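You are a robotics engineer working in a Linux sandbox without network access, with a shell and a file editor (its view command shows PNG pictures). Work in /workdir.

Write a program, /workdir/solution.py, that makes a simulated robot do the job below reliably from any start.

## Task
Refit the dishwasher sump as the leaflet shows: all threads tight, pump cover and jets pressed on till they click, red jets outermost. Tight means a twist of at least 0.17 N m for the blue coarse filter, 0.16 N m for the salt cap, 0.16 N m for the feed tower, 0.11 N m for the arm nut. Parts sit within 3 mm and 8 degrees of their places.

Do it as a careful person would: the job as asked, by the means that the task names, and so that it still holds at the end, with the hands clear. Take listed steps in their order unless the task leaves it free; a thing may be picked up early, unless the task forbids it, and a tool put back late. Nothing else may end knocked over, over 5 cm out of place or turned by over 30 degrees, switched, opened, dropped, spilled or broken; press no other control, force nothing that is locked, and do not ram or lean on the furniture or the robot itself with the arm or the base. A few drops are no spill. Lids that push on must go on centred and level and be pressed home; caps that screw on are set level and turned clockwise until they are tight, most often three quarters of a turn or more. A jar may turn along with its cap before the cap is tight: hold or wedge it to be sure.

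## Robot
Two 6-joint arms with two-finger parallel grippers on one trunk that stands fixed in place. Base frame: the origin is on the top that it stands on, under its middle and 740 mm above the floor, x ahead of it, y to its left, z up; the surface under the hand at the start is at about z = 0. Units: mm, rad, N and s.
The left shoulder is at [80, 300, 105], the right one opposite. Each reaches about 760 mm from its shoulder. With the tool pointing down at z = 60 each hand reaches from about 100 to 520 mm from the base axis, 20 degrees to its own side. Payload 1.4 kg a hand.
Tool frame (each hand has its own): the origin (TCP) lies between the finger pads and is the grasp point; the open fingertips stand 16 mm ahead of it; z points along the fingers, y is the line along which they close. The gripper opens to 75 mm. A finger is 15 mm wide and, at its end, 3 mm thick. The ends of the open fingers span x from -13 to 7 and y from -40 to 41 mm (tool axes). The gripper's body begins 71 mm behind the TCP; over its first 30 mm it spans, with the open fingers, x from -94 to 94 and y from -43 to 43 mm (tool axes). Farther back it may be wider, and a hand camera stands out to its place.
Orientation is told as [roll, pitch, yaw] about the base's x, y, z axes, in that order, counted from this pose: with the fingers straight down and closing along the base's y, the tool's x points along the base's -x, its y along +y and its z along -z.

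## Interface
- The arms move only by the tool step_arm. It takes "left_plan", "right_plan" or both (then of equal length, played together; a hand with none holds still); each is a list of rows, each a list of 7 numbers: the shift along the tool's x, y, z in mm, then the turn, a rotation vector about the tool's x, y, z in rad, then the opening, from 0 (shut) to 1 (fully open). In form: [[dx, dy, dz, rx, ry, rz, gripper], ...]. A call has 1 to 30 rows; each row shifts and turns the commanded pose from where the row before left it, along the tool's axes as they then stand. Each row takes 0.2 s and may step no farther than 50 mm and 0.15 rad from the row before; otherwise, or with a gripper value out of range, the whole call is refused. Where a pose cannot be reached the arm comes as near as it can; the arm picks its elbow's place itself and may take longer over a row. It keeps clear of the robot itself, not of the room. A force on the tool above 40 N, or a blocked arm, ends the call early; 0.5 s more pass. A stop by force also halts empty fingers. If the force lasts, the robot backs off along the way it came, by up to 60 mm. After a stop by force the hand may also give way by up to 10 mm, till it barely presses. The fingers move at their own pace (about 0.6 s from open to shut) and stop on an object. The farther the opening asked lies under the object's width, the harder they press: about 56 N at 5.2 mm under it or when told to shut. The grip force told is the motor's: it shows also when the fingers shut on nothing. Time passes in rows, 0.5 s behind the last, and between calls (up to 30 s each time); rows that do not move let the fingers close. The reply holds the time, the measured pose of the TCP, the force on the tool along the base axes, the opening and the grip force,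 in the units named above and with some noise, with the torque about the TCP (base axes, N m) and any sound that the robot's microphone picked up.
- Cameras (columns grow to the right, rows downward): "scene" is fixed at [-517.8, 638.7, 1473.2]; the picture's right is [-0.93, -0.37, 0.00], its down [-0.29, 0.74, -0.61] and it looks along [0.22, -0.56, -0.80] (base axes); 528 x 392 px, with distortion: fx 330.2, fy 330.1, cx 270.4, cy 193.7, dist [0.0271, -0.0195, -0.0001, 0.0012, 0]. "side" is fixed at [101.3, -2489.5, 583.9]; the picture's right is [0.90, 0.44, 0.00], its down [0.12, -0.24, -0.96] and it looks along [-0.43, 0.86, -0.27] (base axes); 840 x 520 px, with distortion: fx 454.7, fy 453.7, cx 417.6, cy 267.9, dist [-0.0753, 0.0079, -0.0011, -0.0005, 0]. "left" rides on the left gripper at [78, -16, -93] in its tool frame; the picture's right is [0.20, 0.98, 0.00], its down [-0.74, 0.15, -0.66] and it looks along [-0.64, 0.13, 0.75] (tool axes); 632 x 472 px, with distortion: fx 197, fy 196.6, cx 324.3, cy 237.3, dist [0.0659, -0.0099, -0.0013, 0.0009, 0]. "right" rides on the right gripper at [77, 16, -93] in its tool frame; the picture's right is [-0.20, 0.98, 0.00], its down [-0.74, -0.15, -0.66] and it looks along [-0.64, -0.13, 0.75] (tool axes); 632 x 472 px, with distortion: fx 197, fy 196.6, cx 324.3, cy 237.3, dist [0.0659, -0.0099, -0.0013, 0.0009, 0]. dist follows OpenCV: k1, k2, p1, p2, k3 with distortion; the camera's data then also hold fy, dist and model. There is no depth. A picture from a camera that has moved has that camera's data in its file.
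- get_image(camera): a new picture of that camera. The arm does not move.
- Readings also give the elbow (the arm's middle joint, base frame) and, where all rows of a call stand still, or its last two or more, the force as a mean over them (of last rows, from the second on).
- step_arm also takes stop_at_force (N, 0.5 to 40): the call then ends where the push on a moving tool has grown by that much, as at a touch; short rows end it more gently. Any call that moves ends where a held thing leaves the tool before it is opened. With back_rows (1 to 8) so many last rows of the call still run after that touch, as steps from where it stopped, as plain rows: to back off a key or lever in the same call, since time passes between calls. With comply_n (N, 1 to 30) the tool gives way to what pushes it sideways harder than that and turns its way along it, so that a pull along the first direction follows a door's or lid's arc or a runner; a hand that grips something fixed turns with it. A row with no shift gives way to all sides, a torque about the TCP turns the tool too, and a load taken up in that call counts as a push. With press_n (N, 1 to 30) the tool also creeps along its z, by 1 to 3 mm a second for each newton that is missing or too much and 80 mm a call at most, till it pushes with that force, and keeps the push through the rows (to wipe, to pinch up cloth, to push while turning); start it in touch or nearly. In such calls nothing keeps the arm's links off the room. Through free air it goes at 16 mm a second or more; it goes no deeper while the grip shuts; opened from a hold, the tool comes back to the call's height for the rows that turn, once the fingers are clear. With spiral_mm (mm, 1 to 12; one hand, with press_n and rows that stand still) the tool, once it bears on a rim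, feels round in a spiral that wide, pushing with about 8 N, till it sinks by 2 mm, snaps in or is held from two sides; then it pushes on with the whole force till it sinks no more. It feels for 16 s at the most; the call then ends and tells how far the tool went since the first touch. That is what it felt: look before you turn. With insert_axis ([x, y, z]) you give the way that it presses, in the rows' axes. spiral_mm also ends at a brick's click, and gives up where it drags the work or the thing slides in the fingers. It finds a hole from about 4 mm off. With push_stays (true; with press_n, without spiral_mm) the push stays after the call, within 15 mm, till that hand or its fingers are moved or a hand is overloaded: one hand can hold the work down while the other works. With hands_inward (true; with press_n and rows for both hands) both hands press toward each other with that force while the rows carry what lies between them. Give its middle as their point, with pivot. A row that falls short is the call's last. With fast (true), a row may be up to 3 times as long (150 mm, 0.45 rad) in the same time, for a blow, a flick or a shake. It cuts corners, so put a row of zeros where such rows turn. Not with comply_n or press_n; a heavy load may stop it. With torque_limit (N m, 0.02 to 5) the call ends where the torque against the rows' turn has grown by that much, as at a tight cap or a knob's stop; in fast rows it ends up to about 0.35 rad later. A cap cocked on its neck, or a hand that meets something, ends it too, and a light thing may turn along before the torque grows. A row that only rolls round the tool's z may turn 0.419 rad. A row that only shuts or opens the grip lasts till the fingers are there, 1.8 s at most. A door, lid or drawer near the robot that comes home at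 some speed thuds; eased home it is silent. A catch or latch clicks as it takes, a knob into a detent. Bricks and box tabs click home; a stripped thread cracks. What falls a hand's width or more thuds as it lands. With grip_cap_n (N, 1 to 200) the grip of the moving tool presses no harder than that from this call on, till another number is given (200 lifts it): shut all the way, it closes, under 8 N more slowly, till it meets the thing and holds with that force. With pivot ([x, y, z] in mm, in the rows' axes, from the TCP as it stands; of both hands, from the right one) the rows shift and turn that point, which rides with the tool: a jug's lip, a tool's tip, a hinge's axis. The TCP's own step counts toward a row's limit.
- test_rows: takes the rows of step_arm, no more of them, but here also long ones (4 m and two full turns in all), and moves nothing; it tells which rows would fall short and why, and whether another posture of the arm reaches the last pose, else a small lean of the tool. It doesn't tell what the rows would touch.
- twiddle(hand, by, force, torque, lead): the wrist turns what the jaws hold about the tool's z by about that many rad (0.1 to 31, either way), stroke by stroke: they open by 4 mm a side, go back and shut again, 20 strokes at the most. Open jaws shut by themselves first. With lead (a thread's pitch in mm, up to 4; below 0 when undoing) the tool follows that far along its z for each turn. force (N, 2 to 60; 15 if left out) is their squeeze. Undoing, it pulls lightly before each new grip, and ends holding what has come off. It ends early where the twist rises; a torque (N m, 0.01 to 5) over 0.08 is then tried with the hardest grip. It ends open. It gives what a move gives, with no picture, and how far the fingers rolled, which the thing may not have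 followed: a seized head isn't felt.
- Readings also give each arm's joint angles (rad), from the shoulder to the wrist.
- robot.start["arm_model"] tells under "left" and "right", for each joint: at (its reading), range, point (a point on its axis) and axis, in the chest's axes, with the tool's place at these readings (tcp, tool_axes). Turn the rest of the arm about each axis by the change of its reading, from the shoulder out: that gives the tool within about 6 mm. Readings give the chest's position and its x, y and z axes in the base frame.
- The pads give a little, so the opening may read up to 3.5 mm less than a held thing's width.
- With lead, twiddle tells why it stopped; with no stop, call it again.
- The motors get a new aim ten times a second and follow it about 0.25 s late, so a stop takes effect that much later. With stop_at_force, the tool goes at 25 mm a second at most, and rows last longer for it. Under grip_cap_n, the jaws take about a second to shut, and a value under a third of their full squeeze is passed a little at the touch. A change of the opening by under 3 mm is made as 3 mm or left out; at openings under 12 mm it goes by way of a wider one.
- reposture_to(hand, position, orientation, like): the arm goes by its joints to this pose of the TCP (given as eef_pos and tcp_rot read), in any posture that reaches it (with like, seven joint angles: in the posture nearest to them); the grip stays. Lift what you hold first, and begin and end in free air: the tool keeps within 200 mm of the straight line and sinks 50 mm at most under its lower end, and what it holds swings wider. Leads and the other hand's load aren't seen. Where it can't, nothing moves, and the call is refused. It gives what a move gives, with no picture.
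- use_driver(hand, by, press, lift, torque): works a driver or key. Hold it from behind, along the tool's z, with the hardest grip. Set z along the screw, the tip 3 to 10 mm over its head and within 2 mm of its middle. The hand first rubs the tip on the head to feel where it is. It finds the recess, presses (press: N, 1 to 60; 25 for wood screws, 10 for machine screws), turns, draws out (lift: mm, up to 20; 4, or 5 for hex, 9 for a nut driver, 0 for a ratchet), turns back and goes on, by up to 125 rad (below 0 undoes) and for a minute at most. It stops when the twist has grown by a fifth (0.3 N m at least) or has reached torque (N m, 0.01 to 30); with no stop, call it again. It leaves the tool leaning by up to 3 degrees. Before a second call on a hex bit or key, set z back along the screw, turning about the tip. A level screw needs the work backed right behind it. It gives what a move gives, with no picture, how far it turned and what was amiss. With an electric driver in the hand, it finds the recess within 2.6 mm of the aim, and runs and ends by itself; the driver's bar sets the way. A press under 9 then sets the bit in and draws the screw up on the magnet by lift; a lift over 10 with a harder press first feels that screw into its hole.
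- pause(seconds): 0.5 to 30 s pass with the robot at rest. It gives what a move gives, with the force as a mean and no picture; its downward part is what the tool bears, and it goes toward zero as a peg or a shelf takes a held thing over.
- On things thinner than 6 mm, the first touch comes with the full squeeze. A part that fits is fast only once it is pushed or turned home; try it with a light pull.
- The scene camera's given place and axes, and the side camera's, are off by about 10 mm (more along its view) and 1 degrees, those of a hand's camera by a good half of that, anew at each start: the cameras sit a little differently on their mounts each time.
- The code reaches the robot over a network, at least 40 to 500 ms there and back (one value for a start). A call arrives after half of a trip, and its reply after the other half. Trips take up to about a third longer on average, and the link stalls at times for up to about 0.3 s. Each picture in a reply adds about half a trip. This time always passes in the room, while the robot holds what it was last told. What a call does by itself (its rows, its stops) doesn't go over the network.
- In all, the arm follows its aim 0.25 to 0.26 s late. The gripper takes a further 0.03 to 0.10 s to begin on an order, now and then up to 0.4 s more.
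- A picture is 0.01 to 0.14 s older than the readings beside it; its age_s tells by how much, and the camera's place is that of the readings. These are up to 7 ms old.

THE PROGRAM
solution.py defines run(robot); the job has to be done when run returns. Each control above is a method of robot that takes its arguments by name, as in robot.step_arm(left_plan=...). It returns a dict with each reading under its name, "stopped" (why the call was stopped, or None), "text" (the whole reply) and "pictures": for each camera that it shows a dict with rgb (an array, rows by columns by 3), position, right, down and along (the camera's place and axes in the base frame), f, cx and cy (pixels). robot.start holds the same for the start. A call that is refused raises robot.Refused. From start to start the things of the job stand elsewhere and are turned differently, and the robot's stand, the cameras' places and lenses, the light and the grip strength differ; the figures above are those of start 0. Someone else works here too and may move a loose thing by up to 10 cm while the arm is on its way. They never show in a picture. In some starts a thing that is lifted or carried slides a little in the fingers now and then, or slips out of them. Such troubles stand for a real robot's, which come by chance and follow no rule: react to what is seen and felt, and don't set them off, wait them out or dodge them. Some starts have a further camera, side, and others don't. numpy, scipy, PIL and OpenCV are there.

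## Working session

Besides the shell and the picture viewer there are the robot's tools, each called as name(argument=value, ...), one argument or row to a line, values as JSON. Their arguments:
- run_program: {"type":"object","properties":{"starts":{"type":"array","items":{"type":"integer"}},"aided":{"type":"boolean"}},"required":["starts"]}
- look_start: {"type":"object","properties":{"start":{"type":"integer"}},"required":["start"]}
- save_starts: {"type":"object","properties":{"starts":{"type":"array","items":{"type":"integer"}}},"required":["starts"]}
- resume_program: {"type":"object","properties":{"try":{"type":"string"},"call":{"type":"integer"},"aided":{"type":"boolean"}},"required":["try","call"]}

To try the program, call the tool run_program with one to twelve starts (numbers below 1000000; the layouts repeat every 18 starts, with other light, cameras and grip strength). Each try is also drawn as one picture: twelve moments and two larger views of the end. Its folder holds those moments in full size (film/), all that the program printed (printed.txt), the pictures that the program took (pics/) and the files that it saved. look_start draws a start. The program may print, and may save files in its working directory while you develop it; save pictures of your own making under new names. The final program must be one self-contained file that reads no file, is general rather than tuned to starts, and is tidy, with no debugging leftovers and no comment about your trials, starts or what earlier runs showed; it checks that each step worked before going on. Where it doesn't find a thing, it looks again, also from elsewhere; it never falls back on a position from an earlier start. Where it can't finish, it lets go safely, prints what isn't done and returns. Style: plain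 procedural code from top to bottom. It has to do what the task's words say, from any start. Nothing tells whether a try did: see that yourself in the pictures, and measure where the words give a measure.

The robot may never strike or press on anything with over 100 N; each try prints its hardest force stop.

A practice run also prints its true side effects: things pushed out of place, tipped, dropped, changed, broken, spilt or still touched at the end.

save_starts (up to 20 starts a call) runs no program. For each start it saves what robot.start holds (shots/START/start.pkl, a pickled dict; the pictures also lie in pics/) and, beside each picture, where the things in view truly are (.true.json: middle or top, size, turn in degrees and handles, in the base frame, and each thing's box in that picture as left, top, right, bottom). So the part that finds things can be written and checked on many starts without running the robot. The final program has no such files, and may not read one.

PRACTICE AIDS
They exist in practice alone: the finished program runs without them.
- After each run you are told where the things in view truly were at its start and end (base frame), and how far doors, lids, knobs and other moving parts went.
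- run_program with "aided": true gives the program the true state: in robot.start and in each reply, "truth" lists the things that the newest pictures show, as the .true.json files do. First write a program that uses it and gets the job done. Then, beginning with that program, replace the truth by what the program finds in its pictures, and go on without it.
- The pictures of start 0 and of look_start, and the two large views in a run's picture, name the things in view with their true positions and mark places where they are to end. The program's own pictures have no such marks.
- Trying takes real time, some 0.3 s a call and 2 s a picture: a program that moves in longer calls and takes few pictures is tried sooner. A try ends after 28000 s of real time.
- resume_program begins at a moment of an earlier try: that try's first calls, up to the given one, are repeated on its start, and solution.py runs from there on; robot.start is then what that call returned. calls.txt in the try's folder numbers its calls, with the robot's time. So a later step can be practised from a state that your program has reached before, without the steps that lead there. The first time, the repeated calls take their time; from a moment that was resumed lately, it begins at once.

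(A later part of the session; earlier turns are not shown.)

```bash
cd /workdir; cat src/g_finding.py
```

```text
from f_motion import *

# ---------------------------------------------------------------- finding loose parts

# Name, shape, colour, brightness against the bench, and the tilts in degrees at which the part rests.
PARTS = [("flat sieve", "sieve", "grey", (-.8, .1), (0, 180)),
         ("salt strainer", "strainer", "grey", (-.35, .9), (0, 90, 180)),
         ("impeller", "impeller", "grey", (-.3, .9), (0, 113)),
         ("fine filter", "fine filter", "grey", (-.7, .15), (0, 90)),
         ("pump cover", "pump cover", "grey", (-.1, .9), (0, 90, 180)),
         ("salt cap", "salt cap", "grey", (-1.5, -.3), (0, 90, 180)),
         ("coarse filter", "coarse filter", "blue", (-2, 2), (0, 82, 180)),
         ("feed tower", "tower", "grey", (-.6, .4), (0, 91)),
         ("bearing ring", "ring", "yellow", (-2, 2), (0,)),
         ("spray arm", "spray arm", "grey", (-.5, .5), (0, 180)),
         ("arm nut", "nut", "grey", (-1.5, -.25), (0, 90, 180))]
PARTS += [(colour + " jet", "jet", colour, (-2, 2), (0, 90, 134, 180)) for colour in ("green", "red") for _ in range(2)]
SURE = 0.5


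def skin_points(shape, count):
    """Points spread evenly over the surface of a shape's first solid, with their normals."""
    profile = shape[0].profile
    steps = np.diff(profile, axis=0)
    ends = np.r_[0, np.cumsum(norm(steps) * (profile[1:, 0] + profile[:-1, 0]))]
    at = (np.arange(count) + 0.5) / count * ends[-1]
    r, z = [np.interp(at, ends, c)[:, None] for c in profile.T]
    out, step = turns(2, 2.39996 * np.arange(count))[:, :, 0], unit(steps)[np.searchsorted(ends, at) - 1]
    return r * out + z * UP, step[:, 1:] * out - step[:, :1] * UP


def new_part(name, kind, colour, shade, tilts):
    shape = SHAPES[kind]
    outline = outline_points(shape, 24)
    wings = [np.linspace(a, b, 8) * 0.95 for s in shape if s.kind == "hull" for a, b in s.edges if norm(b - a) > 50]
    skin = np.vstack([skin_points(shape, 12 if wings else 48)[0], *wings])
    middle = UP * outline[:, 2].max() / 2
    return Record(name=name, kind=kind, shape=shape, colour=colour, shade=shade, tilts=np.radians(tilts), outline=outline,
                  skin=skin, middle=middle, size=norm(outline - middle).max(), T=None, score=0., places=[],
                  seated=False, fast=False, failed=[], nipple=0., turned=0., firm=0, checked=False, idle=[0.06], presses=0)


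def colour_features(view):
    """Yellowness, greenness and brightness of each pixel."""
    red, green, blue = np.moveaxis(np.log(cv2.GaussianBlur(view.rgb.astype(np.float32), (0, 0), 0.7) + 12), -1, 0)
    return np.stack([(red + green) / 2 - blue, green - red, (red + green + blue) / 3], -1)


def sample(picture, uv):
    return picture[uv[..., 1].round().astype(int).clip(0, picture.shape[0] - 1),
                   uv[..., 0].round().astype(int).clip(0, picture.shape[1] - 1)].astype(float)


def shown(view, P, others=()):
    seen = in_picture(view, project(view, P))
    seen[seen] = unhidden(P[seen], view.T[:3, 3], [*view.blockers, *others])
    return seen


def learn_grey(job, arm, views):
    """Takes the sump's steel plate as what grey looks like to this hand's camera."""
    plate = apply(job.sump, [(x, y, PLATE_TOP) for x in range(-80, 81, 10) for y in range(-120, 121, 10)])
    seen = [sample(colour_features(v), project(v, plate[shown(v, plate)])) for v in views if v.arm is arm]
    if sum(map(len, seen)) > 50:
        arm.grey = np.median(np.vstack(seen), 0)[:2]


def colour_map(view, colour):
    """How much each pixel, from 0 to 1, has a colour."""
    if view.colours is None:
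        features = colour_features(view)
        yellow, green = np.moveaxis(features[..., :2] - view.arm.grey, -1, 0)
        evidence = {"grey": np.minimum.reduce([(0.2 - yellow) / 0.16, (yellow + 0.4) / 0.2, (0.3 - abs(green + 0.03)) / 0.2]),
                    "blue": (-0.42 - yellow) / 0.25, "red": (-0.52 - green) / 0.3,
                    "green": np.minimum(green - 0.22, yellow + 0.25) / 0.2,
                    "yellow": np.minimum((yellow - 0.66) / 0.2, (green + 0.42) / 0.2)}
        hidden = np.pad(np.zeros(np.subtract(yellow.shape, 2), np.uint8), 1, constant_values=1)
        for solid in view.blockers[0][0]:
            corners = project(view, apply(view.tool, solid.points))
            cv2.fillConvexPoly(hidden, cv2.convexHull(corners[corners[:, 0] > -999].astype(np.int32)), 1)
        view.colours = {k: np.where(hidden, 0.3, (e + 0.5).clip(0, 1)).astype(np.float16) for k, e in evidence.items()}
        view.colours["brightness"] = features[..., 2].astype(np.float16)
    return view.colours[colour]


def ground(job, P):
    """Height of what lies under points: the bench, the board, its peg or the sump's plate."""
    x, y, _ = np.moveaxis(apply(inverse(job.board), P), -1, 0)
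    return np.select([(abs(apply(inverse(job.sump), P)[..., :2]) < (91, 139)).all(-1), np.hypot(x - PEG.at[0], y - PEG.at[1]) < 15,
                      (abs(x + 42) < 148) & (abs(y) < 420)], [PLATE_TOP, 21., BOARD_TOP], 0.)


def rested(job, part, T):
    """The poses raised or lowered until the part touches the ground."""
    P = apply(T, part.outline)
    return shifted(T, (ground(job, P) - P[..., 2]).max(-1)[..., None] * UP)


def resting_turns(part):
    """Ways that a part may be turned: resting on level ground, or leaning on the board's edge."""
    if part.kind == "spray arm":
        return np.vstack([turns(2, np.arange(30) * np.pi / 30) @ turns(0, tilt) for tilt in part.tilts])
    count = 24 if part.kind == "tower" else 12
    return np.vstack([turns(2, np.arange(n) * 2 * np.pi / n) @ turns(1, tilt)
                      for tilt, n in [(t, count if np.sin(t) > 0.1 else 1) for t in part.tilts] + [(0.38, 4)]])


def silhouette(view, part, T):
    """Points on a part, and points that show just outside its outline, in its frame."""
    eye = apply(inverse(T), view.T[:3, 3])
    sight = unit(part.middle - eye)
    across = unit(np.cross(sight, (0.48, 0.6, 0.64)))
    ring = turns(2, np.arange(16) * np.pi / 8)[:, :2, 0] @ (across, np.cross(sight, across))
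    offsets = part.outline - eye
    corners = part.outline[((offsets / (offsets @ sight)[:, None].clip(20)) @ ring.T).argmax(0)]
    outside = corners + max(3.5, 2.5 * norm(eye) / view.f[0]) * ring
    return part.skin, np.vstack([outside + (np.roll(outside, 1, 0) - outside) * t for t in (0, .33, .67)])


def colour_contrast(view, part, T, poses):
    """For poses near T, how much more of the part's colour lies inside its outline than round it."""
    inside, outside = [sample(colour_map(view, part.colour), project(view, apply(poses, P))) for P in silhouette(view, part, T)]
    return inside.mean(-1) - outside.mean(-1)


def climb(job, view, part, T, steps, rng):
    """Slides and turns a resting pose to where the colour contrast is highest."""
    for step in steps:
        moves = rng.standard_normal((100, 3)) * step
        moves[0] = 0
        R, middle = turns(2, moves[:, 2] / max(part.size, 40) / 1.5), apply(T, part.middle)
        poses = frame(R @ T[:3, :3], middle + moves * (1, 1, 0) + R @ (T[:3, 3] - middle))
        contrast = colour_contrast(view, part, T, poses)
        T = along_sight(job, view, part, poses[contrast.argmax()])
    return contrast.max(), T


def well_known(job, without):
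    return [(p.shape, p.T) for p in job.parts if p is not without and p.T is not None and p.score > SURE]


def mounted(job, without):
    """The sump and what sits on it."""
    return [(SUMP, job.sump)] + [(p.shape, p.T) for p in job.parts if p.seated and p is not without]


def colour_spots(job, views, part, near, within):
    """Places on the bench where the views agree on a patch of the part's colour, the plainest first."""
    middle, half = (job.board[:2, 3] - (60, -60), (270, 580)) if near is None else (near[:2], within)
    X, Y = np.meshgrid(*[np.arange(a - 24, b + 24, 4.) for a, b in zip(middle - half, middle + half)], indexing="ij")
    P = np.stack([X.ravel(), Y.ravel(), 0 * X.ravel()], 1)
    P[:, 2], size = ground(job, P) + min(part.middle[2], 21), min(part.size, 30)
    weights = np.array([shown(v, P, well_known(job, part)) / norm(P - v.T[:3, 3]) ** 3 for v in views])
    top = (weights * [sample(colour_map(v, part.colour), project(v, P)) for v in views]).sum(0) / (weights.sum(0) + 1e-12)
    patch = cv2.GaussianBlur(top.reshape(X.shape), (0, 0), size / 8) - cv2.GaussianBlur(top.reshape(X.shape), (0, 0), size / 3)
    peaks = ((patch >= cv2.dilate(patch, np.ones((7, 7)))) & (patch > 0.04)).ravel()
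    x, y, _ = apply(inverse(job.board), P).T
    peaks &= (np.abs(P[:, :2] - middle) < half).all(1) & ((x < 150) | (abs(y) > 230))
    return P[peaks][np.argsort(-patch.ravel()[peaks])]


def along_sight(job, view, part, T):
    """The pose moved along the line of sight until the part rests on the ground."""
    sight = apply(T, part.middle) - view.T[:3, 3]
    return shifted(T, sight * (rested(job, part, T) - T)[2, 3] / min(sight[2], -0.4 * norm(sight)))


def belief(T, point, spread, axes=np.eye(3)):
    """Information matrix for a pose whose deviations are given at a point of it, along and about some axes."""
    lever = np.kron(np.eye(2), axes.T)
    lever[:3, 3:] = axes.T @ np.cross(np.eye(3), T[:3, :3] @ point).T
    return lever.T @ np.diag(np.asarray(spread, float) ** -2) @ lever


def shading_match(view, part, T):
    """Correlation of the picture's brightness with the light that the sky would cast on the part."""
    P, normals = skin_points(part.shape, 500)
    P, normals = apply(T, P + 0.1 * normals), normals @ T[:3, :3].T
    seen = shown(view, P, [(part.shape, T)])
    P, normals = P[seen], normals[seen]
    sky = np.vstack([UP, unit(turns(2, np.arange(6) * np.pi / 3) @ (1, 0, 0.8))])
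    light = np.log(1 + sum(unhidden(P, T[:3, 3] + 1000 * d, [(part.shape, T)]) * (normals @ d).clip(0) for d in sky))
    brightness = sample(colour_map(view, "brightness"), project(view, P))
    if len(P) < 20:
        return 0.
    return np.cov(light, brightness)[0, 1] / np.hypot(light.std() * brightness.std(), 0.02)


def rating(view, part, T, others=()):
    """How well a fitted part matches a view in edges, colour and shading; about 0.6 where it is right."""
    P, tangent = visible_edges(view, part.shape, T, others)
    if len(P) < 12:
        return 0.
    offset, weight = nearest_edges(edge_profiles(view, *edge_geometry(view, T, P, tangent)[:2], 1.5), 1.5)
    edges = np.mean(np.sqrt(weight) * np.exp(-0.5 * (offset / 0.75) ** 2))
    richness = len(P) * norm(view.T[:3, 3] - T[:3, 3]) / (2 * min(part.size, 60) * view.f[0])
    inside, outside = [np.median(sample(colour_map(view, "brightness"), project(view, apply(T, points))))
                       for points in silhouette(view, part, T)]
    odd = max(part.shade[0] - inside + outside, inside - outside - part.shade[1], 0)
    shading = 0.6 if part.colour == "blue" else shading_match(view, part, T)
    return (edges * min(richness, 2.5) ** 0.2 * min(0.45 + 0.65 * colour_contrast(view, part, T, T), 1)
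            * max(1 - odd, 0.5) * (0.75 + 0.33 * shading))


def height_doubt(view, point):
    """By how much, in mm, the height at which a view shows a point may be off."""
    h = error_jacobian(view.arm, point, view.q)[2]
    return float(np.sqrt(h @ view.arm.cov @ h))


def learn_height(job, view, part, T):
    """Corrects an arm's errors by how far a resting part seems to float, and returns the part's pose after that."""
    arm, J = view.arm, error_jacobian(view.arm, T[:3, 3], view.q)
    gain = arm.cov @ J[2] / (J[2] @ arm.cov @ J[2] + 2.5 ** 2)
    change = gain * (rested(job, part, T) - T)[2, 3]
    arm.errors, arm.cov = arm.errors + change, arm.cov - np.outer(gain, J[2] @ arm.cov)
    return nudged(T, J @ change)


def fit_resting(job, views, part, T, others, seed):
    """Fits a part that lies on the ground; on level ground it takes a tilt at which the part can rest."""
    reaches = (10, 5, 3) if part.size > 50 else (6, 3)
    doubt = height_doubt(views[0], T[:3, 3])
    T = fit(views, part.shape, T, belief(T, part.middle, [6 + doubt] * 3 + [.2] * 3), others, 4 * (seed % 2), reaches, seed=seed).T
    tilt = angle_between(T[:3, 2], UP)
    rest = part.tilts[np.abs(part.tilts - tilt).argmin()]
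    level = np.ptp(ground(job, apply(T, part.outline) + 9 * np.array([EX, -EX, EY, -EY])[:, None])) == 0
    snug = abs(rest - tilt) < (0.35 if level else 0.12) or np.hypot(*(T[:2, 3] - apply(job.board, PEG.at)[:2])) < 10
    if snug:
        T = swung(T, apply(T, part.middle), unit(np.cross(UP, T[:3, 2])) * (rest - tilt))
    spread = [4 + doubt, 4 + doubt, doubt + (1 if level else 5)] + [.015 if snug else .1] * 2 + [.1]
    found = fit(views, part.shape, along_sight(job, views[0], part, T), belief(T, part.middle, spread), others, reaches=(3,), start=T)
    singly = [fit([v], part.shape, found.T, [1] * 3 + [.004] * 3, others, reaches=(3,)).T if views[1:] else found.T for v in views]
    found.score = np.mean([rating(v, part, T, others) for v, T in zip(views, singly)]) * (1 if snug else 0.8 if level else 0.95)
    return found


def seek(job, views, part, near=None, within=0, fits=3):
    """Poses at which the views show a part, the likeliest first. Views of one place are fitted together."""
    others = mounted(job, part) + [([BOARD], job.board)]
    Rs, rng, found = resting_turns(part), np.random.default_rng(0), []
    step = min(4 + part.size / 3, 22)
    spots = [spot for spot in colour_spots(job, views, part, near, within) if not taken(job, part, spot[None], 4)]
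    for spot in spots[:16]:
        around = spot + min(part.size, 70) * np.array([EX, -EX, EY, -EY, UP / 2, 0 * UP])
        worth = [shown(v, around, others[:1]).mean() ** 3 / norm(v.T[:3, 3] - spot) for v in views]
        showing = [views[i] for i in np.argsort(worth)[::-1][:1 if near is None else 2] if worth[i] > 0.4 * max(worth)]
        if not showing:
            continue
        guesses = [climb(job, showing[0], part, T, [step], rng) for T in rested(job, part, frame(Rs, spot - Rs @ part.middle))]
        guesses = guesses[:1] + sorted(guesses[1:], key=lambda g: -g[0])[:2 * fits]
        guesses = [climb(job, showing[0], part, T, [step, step / 2, step / 4], rng) for _, T in guesses]
        guesses = guesses[:1] + sorted(guesses[1:], key=lambda g: -g[0])[:fits]
        found += [(fit_resting(job, showing, part, T, others, 1), showing) for contrast, T in guesses if contrast > 0.3]
    if near is not None and part.T is not None and norm(apply(part.T, part.middle) - near) < 10:
        found += [(fit_resting(job, views, part, part.T, others, seed), views) for seed in (0, 1)]
    found.sort(key=lambda f: -f[0].score)
    again = [fit_resting(job, showing, part, f.T, others, seed) for f, showing in found[:3] for seed in (2, 3)]
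    found = sorted([f for f, _ in found] + again, key=lambda f: -f.score)
    return [f for f in found if not taken(job, part, apply(f.T, part.skin), 0)]


def taken(job, part, points, margin):
    """Whether the towel, an arm's foot, or another part that was seen well, is where the points are."""
    known = well_known(job, part) + [([TOWEL], job.board), (POSTS, np.eye(4))]
    return np.mean(clearance(points[:, None], 0, known, floor=False) < margin) > 0.3


def find_parts(job, views, parts):
    """Finds the parts, those that are easiest to tell first, and notes where else each might be."""
    for part in parts:
        part.T, part.score = None, 0.
    found = {}
    for part in sorted(parts, key=lambda p: (-p.size * (p.kind != "fine filter") - 12 * (p.kind == "jet"))):
        earlier = [f for f in found.get(part.name, []) if not taken(job, part, apply(f.T, part.skin), 3)]
        found[part.name] = earlier or seek(job, views, part, fits=6 if part.size > 50 else 3)
        part.places = [apply(f.T, part.middle) for f in found[part.name]]
        if part.places:
            part.T, part.score = found[part.name][0].T, found[part.name][0].score
```

```bash
cd /workdir; cat src/h_planning.py
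```

```text
from g_finding import *

# ---------------------------------------------------------------- choosing grasps and ways

# Points of the pads, in the tool frame, that a part's axis may pass through.
DEEP, TIP, CORNER = (-1.4, 0, 5), (1, 0, 11), (3.2, 0, 12.3)
TIP_CORNERS = np.array([(7.5, 0, 15.5), (-5, 0, 15.5)])
# Where a part is taken: half width, height of the lowest fingertip, place along the part, pad, greatest lean, cost.
GRIPS = {
    "sieve": [(29.8, 4.5, 0, TIP, 50, 0)],
    "strainer": [(18.2, 15.2, 0, TIP, 60, 0), (18.2, 6, 0, TIP, 180, .2)],
    "impeller": [(7, 15, 0, TIP, 115, 0)],
    "fine filter": [(23.1, 22, 0, DEEP, 180, 0), (23.1, 29, 0, TIP, 70, .2)],
    "pump cover": [(25.7, 10, 0, DEEP, 180, 0), (25.7, 19, 0, TIP, 60, .3)],
    "salt cap": [(26.5, 9, 0, DEEP, 180, 0), (26.5, 17, 0, TIP, 60, .3)],
    "coarse filter": [(25.2, 41, 0, TIP, 180, 0)],
    "tower": [(17.1, 50, 0, DEEP, 135, 0), (8.1, 70, 0, TIP, 135, 2)],
    "ring": [(16.2, 1.3, 0, CORNER, 50, 0)],
    "spray arm": [(23.1, 3, 0, TIP, 50, 0)] + [(16.3, 3, x, TIP, 50, .8) for x in (-45, 45)]
                 + [(13.7, 3, x, TIP, 50, 2) for x in (-96, 96)],
    "nut": [(15.3, 5, 0, TIP, 180, 0)],
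    "jet": [(7.9, 3.8, 0, TIP, 180, 0), (7.9, 4.8, 0, CORNER, 180, .3)],
}
SPINS = frame(turns(2, np.arange(24) * np.pi / 12))
BARRED = 1e3
# A part's place on the sump, the height of its foot there, that of the rim that it has to find,
# and the height at which it comes to bear before it is pressed or screwed down.
SEATS = {
    "sieve": (FILTER_SEAT, PLATE_TOP, 49.6, PLATE_TOP), "strainer": (SALT_SEAT, PLATE_TOP, 47.8, PLATE_TOP),
    "impeller": (PUMP_SEAT, PLATE_TOP, 52.5, PLATE_TOP), "fine filter": (FILTER_SEAT, PLATE_TOP, 50.5, PLATE_TOP),
    "pump cover": (PUMP_SEAT, PLATE_TOP, 61.8, 40), "salt cap": (SALT_SEAT, 35, 59.7, 44),
    "coarse filter": (FILTER_SEAT, 37, 76.8, 43), "tower": (TOWER_SEAT, 35, 47.5, 44),
    "ring": (TOWER_SEAT, 97.2, 138.8, 97.2), "spray arm": (TOWER_SEAT, 106, 138.8, 106), "nut": (TOWER_SEAT, 125, 138.8, 137),
}
# The twist, in N m, at which a thread is tight, and its pitch.
THREADS = {"salt cap": (0.16, 3), "coarse filter": (0.17, 6), "tower": (0.16, 3), "nut": (0.11, 2)}
SNAPS = ("pump cover", "jet")
SUPPORTS = {"ring": "tower", "spray arm": "tower", "nut": "spray arm", "jet": "spray arm"}


def part_of(job, kind):
    return next(part for part in job.parts if part.kind == kind)


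def seat_of(job, part):
    """Where a part belongs, going by what it sits on."""
    if part.kind == "jet":
        T = apply(part_of(job, "spray arm").T, (part.nipple, 0, 15.7))
        return Record(T=frame(p=T), rim=T[2] + 8.8, bearing=T[2] + 2.5)
    at, foot, rim, bearing = SEATS[part.kind]
    centre = apply(job.sump, (*at, 0))
    if part.kind in SUPPORTS:
        under = part_of(job, SUPPORTS[part.kind]).T
        centre = apply(under, (rim - under[2, 3]) * UP)
    return Record(T=frame(p=(*centre[:2], foot)), rim=rim, bearing=bearing)


def grasps_of(part, arm):
    """The ways to hold a part: the tool's frames in the part's, the widths and the costs."""
    grasps = []
    for half, tip, along, pad, most, cost in GRIPS[part.kind]:
        for lean in np.radians([a for a in np.arange(-175, 181, 5) if abs(a) <= most and (abs(a) < 60 or a % 10 == 0)]):
            height = tip + max(3.5, ((TIP_CORNERS - pad) @ (np.sin(lean), 0, np.cos(lean))).max())
            grasps.append((tool_frame((along, 0, height), 0, lean), pad, 2 * half, cost))
    if part.kind in ("jet", "fine filter", "coarse filter"):
        grasps += [(frame(turns(0, side * np.pi / 2), part.middle), (x, 0, 11), 2 * part.middle[2], 2)
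                   for side in (1, -1) for x in (-2, 1, 4)]
    G, pads, widths, costs = map(np.array, zip(*grasps))
    G = shifted(G, -(G[:, :3, :3] @ pads[..., None])[..., 0])
    balls, radii = hand_balls(arm, 40)
    clear = clearance(apply(G, balls[radii > 5]), radii[radii > 5], [(part.shape, np.eye(4))], floor=False) > 5
    return G[clear], widths[clear], costs[clear]


def backed_off(T, distance):
    """Tool poses drawn back, half upward and half along the fingers."""
    return shifted(T, distance * unit(UP - T[..., :3, 2]))


def rest_pose(arm):
    return polar_pose(arm, *SURVEY[-1])


def surroundings(job, arm, without=None):
    """Everything that a hand has to keep clear of; the other hand is at rest."""
    other = rest_pose(next(a for a in job.arms.values() if a is not arm))
    return fixtures(job) + bodies(job, without) + [([box((-110, -60, -230), (110, 60, 20))], other)]


def strain(arm, T):
    """The cost of tool poses for the arm's limits."""
    room = ease(arm, T)
    return np.where(room > 0.03, 2 * np.clip(1 - room / 0.35, 0, 1) ** 2 + 60 * (0.08 - room).clip(0), BARRED)


def pose_costs(job, arm, part, T, width, raised):
    """The cost of tool poses at a part, and of the raised ones from which they are reached."""
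    costs = np.where((T[..., 2, 2] < 0.2) & (abs(T[..., 2, 1]) < 0.6), 0., BARRED)
    balls, radii = hand_balls(arm, width)
    free = costs < BARRED
    costs[free] = np.where((T[free][:, 2, :3] @ balls.T + T[free][:, 2, 3:] - radii).min(1) > 0.5, 0, BARRED)
    for poses in (T, raised):
        free = costs < BARRED
        costs[free] = np.maximum(costs[free], strain(arm, poses[free]))
    free = costs < BARRED
    if free.any():
        room = clearance(apply(T[free], balls), radii, surroundings(job, arm, part))
        wrist = np.abs(joints_to(arm, T[free])[:, 4:])
        costs[free] += np.where(room > 0.5, 1.5 * np.clip(1 - room / 3.5, 0, 1) ** 2, BARRED) + 0.1 * (wrist ** 2).sum(1)
    return costs


def level_spun(part, T):
    """A part's poses with all the turns about its axis that look alike."""
    if part.kind == "spray arm":
        return T[..., None, :, :] @ SPINS[::12]
    axis = T[..., :3, 2]
    side = unit(np.cross(UP, axis) + 1e-3 * EY)
    side = unit(side - axis * (side * axis).sum(-1, keepdims=True))
    return frame(np.stack([np.cross(side, axis), side, axis], -1), T[..., :3, 3])[..., None, :, :] @ SPINS


def resting_costs(job, arm, part, places, G, widths):
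    """Tool poses and costs for taking or leaving a part at places with grasps G, at the best turn for each."""
    poses, costs = np.zeros((len(places), len(G), 4, 4)), np.zeros((len(places), len(G)))
    for width, first in [(width, first) for width in set(widths) for first in range(0, len(places), 12)]:
        T = level_spun(part, places[first:first + 12])[:, None] @ G[None, widths == width, None]
        each = pose_costs(job, arm, part, T, min(width, 75), backed_off(T, 40))
        poses[first:first + 12, widths == width] = np.take_along_axis(T, each.argmin(-1)[..., None, None, None], 2)[:, :, 0]
        costs[first:first + 12, widths == width] = each.min(-1)
    return poses, costs


def seat_costs(job, arm, part, G, width):
    """For each grasp: the part's pose on its seat at the best turn, the cost, and the range of turn round it."""
    seat = seat_of(job, part)
    poses = frame(job.sump[:3, :3], seat.T[:3, 3]) @ SPINS
    T = poses[None] @ G[:, None]
    costs = pose_costs(job, arm, part, T, min(width + 9, 75), shifted(T, max(seat.rim + 12 - seat.T[2, 3], 35) * UP))
    costs += 0.6 * (np.arccos(-G[:, None, 2, 2].clip(-1, 1)) / 0.9) ** 2
    if part.kind == "spray arm":
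        costs += 1.5 * np.abs(SPINS[:, 0, 0]) ** 0.5
    span = np.zeros(costs.shape)
    if part.kind in THREADS:
        for k in range(1, 5):
            span += (span == k - 1) & (np.maximum(np.roll(costs, k, 1), np.roll(costs, -k, 1)) < np.minimum(costs + 1.5, BARRED))
        costs += np.array([BARRED, 4, 1.2, 0.3, 0])[span.astype(int)]
    best = costs.argmin(1)
    return poses[best], costs.min(1), span[np.arange(len(G)), best] * np.pi / 12


def free_places(job, part):
    """Resting poses on level ground, clear of other things, where a part can be put down to be taken anew."""
    spots = apply(job.board, [(x, y, 0) for x in range(-230, 80, 20) for y in range(-470, 481, 20)])
    reach = 20 if part.kind == "spray arm" else min(part.size, 40) + 8
    ring = reach * np.vstack([0 * UP, SPINS[::3, :3, 0]])
    under = ground(job, spots[:, None] + ring)
    spots[:, 2] = under[:, 0]
    obstacles = fixtures(job) + bodies(job, part)
    spots = spots[(np.ptp(under, axis=1) == 0) & (under[:, 0] <= BOARD_TOP) & (spots[:, 0] > 165)]
    spots = spots[clearance(spots[:, None] + 2 * ring + 14 * UP, 0, obstacles, floor=False) > 2]
    chosen = [spots[norm(spots - apply(part.T, part.middle)).argmin()]]
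    while len(chosen) < 14:
        chosen.append(spots[norm(spots[:, None] - chosen).min(1).argmax()])
    tilts = [t for t in part.tilts if t < 3 and t <= angle_between(part.T[:3, 2], UP) + 0.3]
    Rs = np.vstack([SPINS[:12 if part.kind == "spray arm" else 1, :3, :3] if t == 0 else SPINS[::3, :3, :3] @ turns(1, t)
                    for t in tilts])
    places = rested(job, part, frame(Rs, np.array(chosen)[:, None] - Rs @ part.middle).reshape(-1, 4, 4))
    outlines = apply(places, np.vstack([part.outline[::5], part.skin]))
    level = np.ptp(ground(job, outlines[:, None] + 8 * SPINS[::6, None, :3, 0]), axis=(1, 2)) == 0
    return places[level & (clearance(outlines + 12 * UP, 0, obstacles, floor=False) > 8)]


def plan(job, part, gap):
    """The first move of the cheapest way to bring a part to its seat, putting it down in between where needed."""
    arms = list(job.arms.values())
    G, widths, own = grasps_of(part, arms[0])
    own = own + 2.5
    picks, costs = map(np.vstack, zip(*[resting_costs(job, arm, part, part.T[None], G, widths + 2 * gap) for arm in arms]))
    for k, T in part.failed:
        costs[k] += 2 * np.exp(-norm((picks[k] - T)[:, :3, :3].reshape(-1, 9)) ** 2 / 0.1)
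    direct = np.array([seat_costs(job, arm, part, G, widths[0])[1] for arm in arms])
    onward, targets = direct, np.full(direct.shape, -1)
    if (costs + own + direct).min() > 6.5:
        places = free_places(job, part)
        stops = np.stack([resting_costs(job, arm, part, places, G, widths + 14)[1] for arm in arms], 1)
        stops += (0.5 * (places[:, 2, 2] < 0.9) + norm(places[:, :3, 3] - part.T[:3, 3]) / 1000)[:, None, None]
        for _ in range(4 * bool(len(places))):
            through = stops + (stops + own + onward).min((1, 2))[:, None, None]
            targets, onward = np.where(through.min(0) < direct, through.argmin(0), -1), np.minimum(through.min(0), direct)
    total = costs + own + onward
    k, g = np.unravel_index(total.argmin(), total.shape)
    if total[k, g] < BARRED:
        return Record(arm=arms[k], hand=k, pick=picks[k, g], width=widths[g], opening=min(widths[g] + 2 * gap, 75),
                      place=places[targets[k, g]] if targets[k, g] >= 0 else None, cost=total[k, g], G=G[g])


def look_poses(job, arm, part, point):
    """Two tool poses from which the hand's camera sees a place well and from different sides, and their cost."""
    bearing = np.arctan2(*(point - arm.base)[1::-1])
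    roll, pitch, x, z = [a.ravel() for a in np.meshgrid(np.radians([-100, -70, -35, 0, 35, 70, 100]), np.radians(range(-25, 66, 15)),
                                                        (0, 30, 60), (55, 85, 125, 180))]
    T = tool_frame(point, bearing + roll, pitch)
    T = shifted(T, -T[:, :3, 0] * x[:, None] - T[:, :3, 2] * z[:, None])
    camera = T @ arm.mount
    sight = camera[:, :3, 3] - point
    off_axis = np.arccos(-(unit(sight) * camera[:, :3, 2]).sum(1)) + np.arctan2(min(part.size, 55) + 18, norm(sight))
    costs = (strain(arm, T) + abs(norm(sight) - 130 - part.size) / 70 + 3 * (unit(sight)[:, 2] - 0.85) ** 2 + 0.15 * roll ** 2
             + 10 * (off_axis - 0.78).clip(0))
    balls, radii = hand_balls(arm, 75)
    free = np.flatnonzero(costs < BARRED)
    free = free[clearance(apply(T[free], balls), radii, surroundings(job, arm) + [([stud(60, -20, 25)], frame(p=point))]) > 15]
    around, blockers = point + 12 * np.array([EX, -EX, EY, -EY, 0 * UP]), fixtures(job) + bodies(job, part)
    free = free[np.argsort(costs[free])[:60]]
    for i in free:
        costs[i] += 3 * np.mean(~unhidden(around, point + sight[i], blockers))
    if not len(free):
        return [], BARRED
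    first = free[costs[free].argmin()]
    apart = norm(unit(sight[free]) - unit(sight[first]))
    second = free[(costs[free] + 8 * (0.35 - apart).clip(0) + 0.3 * abs(roll[free] - roll[first])).argmin()]
    return [T[first], T[second]], costs[first] + costs[second]


def way_to(job, arm, T, caution=1):
    """Joint readings along a short way to a pose that keeps the hand, and what it holds, clear of everything."""
    goal, t = joints_to(arm, T), np.linspace(0, 1, 21)[:, None]
    bumps = np.array([(0, -lift, fold, lift * level - fold * level, 0, 0)
                      for lift in (0, .07, .15, .25, .4, .6) for fold in (0, .2, .45, -.25) for level in (0, 1)])
    paths = []
    for wait in (0, 0.2):
        share = np.clip((t - wait) / (1 - 2 * wait), 0, 1)
        paths += list(arm.q + share * (goal - arm.q) + bumps[:, None] * np.minimum(1, 5 * np.minimum(t, 1 - t)))
    paths = np.array(paths)
    paths = paths.clip(np.minimum(JOINT_LOW + 0.04, goal), np.maximum(JOINT_HIGH - 0.04, goal))
    poses = true_pose(arm, paths)
    balls, radii = hand_balls(arm, max(arm.opening, arm.width))
    if arm.load is not None:
        load = apply(arm.held, np.vstack([arm.load.outline[::4], arm.load.skin]))
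        balls, radii = np.vstack([balls, load]), np.r_[radii, np.zeros(len(load))]
    costs = norm(np.diff(poses[..., :3, 3], axis=1)).sum(1) / 100
    for room, enough in ((clearance(apply(poses, balls), radii, surroundings(job, arm, arm.load)), 20),
                         (self_clearance(arm, paths, poses), 14 * caution)):
        wanted = np.minimum(enough, np.minimum(room[:, :1] + 60 * caution * t.T, room[:, -1:] + 60 * caution * (1 - t.T)))
        costs += ((wanted - room).clip(0) ** 2).max(1) / 15
    return paths[costs.argmin(), 1:]
```

```bash
cd /workdir; sed -n 1,290p src/i_handling.py
```

```text
from h_planning import *

# ---------------------------------------------------------------- looking closely


def travel(job, arm, T):
    """Takes a hand through free air to a pose, once the other is at rest."""
    for other in job.arms.values():
        if other is not arm and norm(other.q - joints_to(other, rest_pose(other))) > 0.3:
            follow(job, other, way_to(job, other, rest_pose(other)))
    for caution in (1, 2, 4):
        reply = follow(job, arm, way_to(job, arm, T, caution))
        if norm(difference(true_pose(arm), T)[:3]) < 25 and not reply["stopped"]:
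            return
    raise Setback("the hand did not get through")


def views_of(job, part, point):
    """Two close views of a place, by the hand that sees it best."""
    offers = [(arm, *look_poses(job, arm, part, point)) for arm in job.arms.values()]
    arm, poses, _ = min(offers, key=lambda o: o[2] + 0.5 * (norm(o[0].q - joints_to(o[0], rest_pose(o[0]))) < 0.3))
    arm.opening, views = 75, []
    for T in poses:
        travel(job, arm, T)
        views.append(look(job, arm))
    return views


def overview(job):
    views = []
    for arm in job.arms.values():
        arm.opening = 75
        for place in SURVEY:
            travel(job, arm, polar_pose(arm, *place))
            views.append(look(job, arm))
            views[-1].slopes = None
    return views


def inspect(job, part):
    """Finds a part's pose from close by. Where it isn't, the search widens, up to the whole bench."""
    for least in (0.43, 0.4, 0.36):
        places, tried = [] if part.T is None else [apply(part.T, part.middle)], []
        places += part.places
        while places and len(tried) < 4:
            point = places.pop(0)
            if any(norm(point - p) < 25 for p in tried):
                continue
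            tried.append(point)
            views = views_of(job, part, point)
            if views and norm((point - seat_of(job, part).T[:3, 3])[:2]) < 40 and see_on_seat(job, part, views):
                return
            found = seek(job, views, part, point, 50, 12) if views else []
            note(job, "  inspect", point, views and views[0].arm.name, [(f.score, apply(f.T, part.middle), np.degrees(angle_between(f.T[:3, 2], UP))) for f in found[:4]])
            for view in views: snap(job, view, part, found[0].T if found else frame(p=point), "inspect %.2f" % (found[0].score if found else 0))  # DEV
            expected = found and part.score > 0.4 and norm(apply(found[0].T, part.middle) - apply(part.T, part.middle)) < 10
            if found and found[0].score > least - 0.1 * expected:
                part.T, part.score = learn_height(job, views[0], part, found[0].T), max(found[0].score, SURE + 0.01)
                return
            around = seek(job, views, part, point, 170) if views else []
            places = [apply(f.T, part.middle) for f in around[:1] if f.score > 0.3] + places
        find_parts(job, overview(job), [part])
    raise Unfinished("the " + part.name + " was not found")


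def see_again(job, part, view, slack):
    """Corrects the pose of a part that has been seen, and makes sure that it is still there."""
    tilt = 0.015 if part.T[2, 2] > 0.998 else 0.05
    spread = [slack, slack, 1 + min(height_doubt(view, part.T[:3, 3]), slack), tilt, tilt, 0.06]
    found = max((fit([view], part.shape, part.T, belief(part.T, part.middle, spread), mounted(job, part), shift, (5, 3))
                 for shift in (0, int(3 * slack))), key=lambda f: f.score)
    contrast = colour_contrast(view, part, found.T, found.T)
    note(job, "  again", difference(found.T, part.T)[:3], found.score, found.count, contrast)
    snap(job, view, part, found.T, "again %.2f" % found.score)
    if found.count > 15 and (found.score < 0.33 or contrast < 0.1 and part.colour != "grey"):
        part.seated = False
        raise Setback("it is no longer where it was")
    part.T = found.T


def see_load(job, arm, view):
    """Finds how the part lies in the fingers: it can slide along the pads and pivot between them."""
    part, T = arm.load, view.tool @ arm.held
    pinch, found = apply(inverse(arm.held), 8 * UP), None
    for slack, angle in [(1, 0), (2, 0), (2, .2), (2, -.2), (2, .45), (2, -.45), (2, .7), (2, -.7)]:
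        T0 = swung(T, apply(T, pinch), angle * view.tool[:3, 1])
        prior = belief(T0, pinch, [2.5 * slack, 1.2, 2.5 * slack, .035, .06 * slack, .035], view.tool[:3, :3])
        other = fit([view], part.shape, T0, prior, mounted(job, part), 12 * (slack - 1), (6, 3))
        if found is None or other.score > found.score + 0.04:
            found = other
        if found.score > 0.6:
            break
    note(job, "  load", difference(inverse(view.tool) @ found.T, arm.held) * (1, 1, 1, 57.3, 57.3, 57.3), found.score, found.count, "y", (inverse(view.tool) @ found.T)[1, 3])
    snap(job, view, part, found.T, "load %.2f" % found.score)
    if found.score > 0.3:
        part.T, arm.held = found.T, inverse(view.tool) @ found.T


def see_support(job, part, view):
    """Corrects the pose of the tower or the spray arm, for a part that goes on it; tells whether that was seen."""
    if part.kind not in SUPPORTS:
        return True
    under = part_of(job, SUPPORTS[part.kind])
    others = mounted(job, under) + [(part.shape, part.T)] * (part.T is not None and not part.seated)
    T0 = frame(upright(under.T), apply(job.sump, (*TOWER_SEAT, SEATS[under.kind][1])))
    prior = [1.5, 1.5, 1, .01, .01]
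    tries = [fit([view], under.shape, T0, prior + [0.02], others, reaches=reaches) for reaches in ((3,), (8, 4))]
    for angle in sorted(np.arange(-7, 9) * np.pi / 16, key=abs) * (under.kind == "spray arm"):
        if max(f.score for f in tries) < 0.55:
            tries.append(fit([view], under.shape, T0 @ frame(turns(2, angle)), prior + [0.1], others, reaches=(16, 8, 4)))
    found = max(tries, key=lambda f: f.score)
    note(job, "  support", difference(found.T, T0) * (1, 1, 1, 57.3, 57.3, 57.3), found.score, found.count, len(tries))
    snap(job, view, under, found.T, "support %.2f" % found.score)
    move_seated(job, under, found.T if found.score > 0.37 else T0)
    return found.score > 0.37


def see_sump(job):
    """Looks at the sump anew, which may have been pushed, and at the spray arm, which turns freely."""
    spray_arm = part_of(job, "spray arm")
    allow_drift(job, 2)
    for view in views_of(job, spray_arm, apply(job.sump, 60 * UP))[1:]:
        if spray_arm.seated:
            see_support(job, part_of(job, "jet"), view)


def upright(T):
    return turn(aligning(T[:3, 2], UP)) @ T[:3, :3]


def move_seated(job, part, T):
    """Notes a new pose of a part on the sump; the jets go along with the spray arm."""
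    for jet in job.parts:
        if jet.kind == "jet" and jet.seated and part.kind == "spray arm":
            jet.T = T @ inverse(part.T) @ jet.T
    part.T = T


def skew(job, part):
    """The angle by which the spray arm is off the sump's long axis."""
    x, y, _ = job.sump[:3, :3].T @ part.T[:3, 0]
    return np.arctan2(y, x) % np.pi - np.pi / 2


def see_on_seat(job, part, views):
    """Tells whether a part is seen at its seat, and notes whether it sits there centred, level and low enough."""
    see_support(job, part, views[0])
    seat, others = seat_of(job, part), mounted(job, part)
    last = seat.T if part.T is None else part.T
    swing = .15 if part.kind == "spray arm" else .01
    snug = max((fit(views, part.shape, frame(upright(last), (*seat.T[:2, 3], z)), [.8, .8, 3, .015, .015, swing], others, reaches=(5, 3))
                for z in {seat.T[2, 3], seat.bearing, np.clip(last[2, 3], seat.T[2, 3], seat.rim)}), key=lambda f: f.score)
    free = max((fit(views, part.shape, T, belief(T, part.middle, [5, 5, 5, .2, .2, swing]), others, reaches=(10, 5, 3), seed=seed)
                for T in (snug.T, last) for seed in range(2)), key=lambda f: f.score)
    found = snug if snug.score > free.score - 0.08 else free
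    depths = np.arange(-9, 10.)[:, None] * (found is free and len(views) == 1)
    feet = found.T[:3, 3] + depths * unit(found.T[:3, 3] - views[0].T[:3, 3])
    miss = norm(feet - feet.clip(seat.T[:3, 3] - 2 * UP, (*seat.T[:2, 3], seat.bearing + 1))).min()
    note(job, "  on seat", "snug", snug.T[:3, 3] - seat.T[:3, 3], snug.score, "free", free.T[:3, 3] - seat.T[:3, 3], np.degrees(angle_between(free.T[:3, 2], UP)), free.score, snug.count, "miss", miss)
    snap(job, views[0], part, found.T, "seat %.2f" % found.score)
    part.seated = found.score > 0.4 and miss < 2.8 and angle_between(found.T[:3, 2], UP) < 0.12
    if found.score > 0.4:
        move_seated(job, part, snug.T if part.seated else found.T)
        part.score = 1.
    return found.score > 0.4


# ---------------------------------------------------------------- taking and putting down


def close_on(job, arm, part, G, width, tolerance=1.5):
    """Brings the open hand to the grasp G on a part, and shuts it."""
    opening = arm.opening
    settle(job, arm, part.T @ G, 8 * UP, tolerance, 3)
    miss = apply(inverse(true_pose(arm)), apply(part.T @ G, 8 * UP)) - 8 * UP
    if norm(miss) > 5.5:
        raise Setback("the hand did not get down to it")
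    set_grip(job, arm, 0)
    note(job, "  grip", arm.name, "miss", miss, "width", arm.width, width, "F", arm.force)
    if not -5.8 < arm.width - width < 2.5:
        set_grip(job, arm, opening)
        raise Setback("the fingers did not close on it as they should")
    arm.load, arm.held = part, shifted(inverse(G), miss * (1, 0, 1))


def grip(job, arm, part, T, width, opening, above):
    """Closes a hand on a part, aiming anew by a look from above and by one from right at it."""
    G, arm.opening = inverse(part.T) @ T, opening
    travel(job, arm, above)
    see_again(job, part, look(job, arm), 2 if part.seated else 6)
    glide(job, arm, part.T @ G, 12)
    if not part.seated:
        see_again(job, part, look(job, arm), 2.5)
    close_on(job, arm, part, G, width)


def held_down(job, arm):
    """Tells by a light pull whether the load is fast to what it sits on."""
    follow(job, arm, [arm.q], down=0)
    T = true_pose(arm)
    glide(job, arm, shifted(T, 7 * UP), down=0)
    note(job, "    pull", (true_pose(arm) - T)[:3, 3], "F", arm.force)
    return true_pose(arm)[2, 3] < T[2, 3] + 2.5


def lift(job, arm):
    """Raises the load clear of what it rests on, and sees how it lies in the fingers."""
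    part, seat = arm.load, seat_of(job, arm.load)
    on_seat = norm((part.T - seat.T)[:2, 3]) < 15
    if on_seat and part.T[2, 3] < seat.rim + 3 and held_down(job, arm):
        part.seated = True
        let_go(job, arm, lambda T: shifted(T, 35 * UP))
        raise Setback("it has caught on its seat")
    part.seated, T = False, true_pose(arm)
    rise = max(14, seat.rim + 10 - part.T[2, 3]) if on_seat else 14
    follow(job, arm, line(arm, T, shifted(T, rise * UP)) + [joints_to(arm, backed_off(shifted(T, (rise - 14) * UP), 40))], 14)
    see_load(job, arm, look(job, arm))


def pick(job, part, move):
    part.failed.append((move.hand, move.pick))
    grip(job, move.arm, part, move.pick, move.width, move.opening, backed_off(move.pick, 40))
    job.origin = part.T
    lift(job, move.arm)
    part.failed.pop()


def lower(job, arm, P, least):
    """Lowers the load, turned as P and over its place, until it is held up or its foot is at the least height."""
    goal = arm.load.T[2, 3]
    while goal > least and arm.load.T[2, 3] < goal + 2.5:
        goal = max(min(arm.load.T[2, 3], goal) - 7, least)
        glide(job, arm, shifted(P, (goal - P[2, 3]) * UP) @ inverse(arm.held), 4, down=0)
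        note(job, "    lower", goal - P[2, 3], (arm.load.T - P)[:3, 3], "F", arm.force)


def let_go(job, arm, away):
    """Eases the push, opens, and draws the hand back to a pose that the function gives."""
    follow(job, arm, [arm.q], down=1)
    arm.load = None
    set_grip(job, arm, arm.width + 12)
    glide(job, arm, away(true_pose(arm)), 16)


def put_down(job, arm, places):
    """Sets the load down on the best of some resting poses that the hand can reach."""
    part, G = arm.load, inverse(arm.held)
    poses, costs = resting_costs(job, arm, part, places, G[None], np.array([arm.width + 9]))
    costs = costs[:, 0] + 0.5 * (places[:, 2, 2] < 0.9) + 1.5 * (np.arange(len(places)) > 0)
    if costs.min() >= BARRED:
        raise Setback("it cannot be put down as it is held")
    P = poses[costs.argmin(), 0] @ arm.held
    note(job, "  put down", P[:3, 3], np.degrees(angle_between(P[:3, 2], UP)), costs.min())
    travel(job, arm, backed_off(P @ G, 25))
    see_load(job, arm, look(job, arm))
    glide(job, arm, shifted(P, 4 * UP) @ inverse(arm.held), 12)
    lower(job, arm, P, P[2, 3] - 17)
    let_go(job, arm, lambda T: backed_off(T, 45))
    part.T, part.places = rested(job, part, part.T), []


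# ---------------------------------------------------------------- fitting


def wiggle(job, arm, P, radius):
    """Rubs the load round a small circle, so that it drops over the rim that holds it up."""
    T = shifted(P, (arm.load.T[2, 3] - P[2, 3]) * UP) @ inverse(arm.held)
    circle = np.vstack([radius * SPINS[::3, :3, 0], radius * EX, 0 * EX])
    follow(job, arm, joints_to(arm, shifted(T, circle)), 0.75 * radius, down=5)
    note(job, "    wiggle", radius, (arm.load.T - P)[:3, 3], "F", arm.force)


def rub_down(job, arm, P):
    """Lowers the load, rubbing it round where it is held up; tells whether it has got down onto its seat."""
    part, seat = arm.load, seat_of(job, arm.load)
    for radius in (1, 2.5, 4.5, 2.5, 0):
        lower(job, arm, P, seat.bearing - 4)
        if part.T[2, 3] < min(seat.bearing + 2.5, seat.rim - 4) or not radius:
            return part.T[2, 3] < seat.bearing + 3
        wiggle(job, arm, P, radius)


def slip_over(job, arm, P):
    """Lowers a jet and sees whether it is over its nipple. If it stands on top, that tells how far it is from the camera."""
    part = arm.load
    lower(job, arm, P, P[2, 3] + 1)
    wiggle(job, arm, P, 1.2)
    view = make_view(take_picture(job, arm), np.eye(4))
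    place_view(arm, view)
    sight, before = unit(part.T[:3, 3] - view.T[:3, 3]), part.T
```

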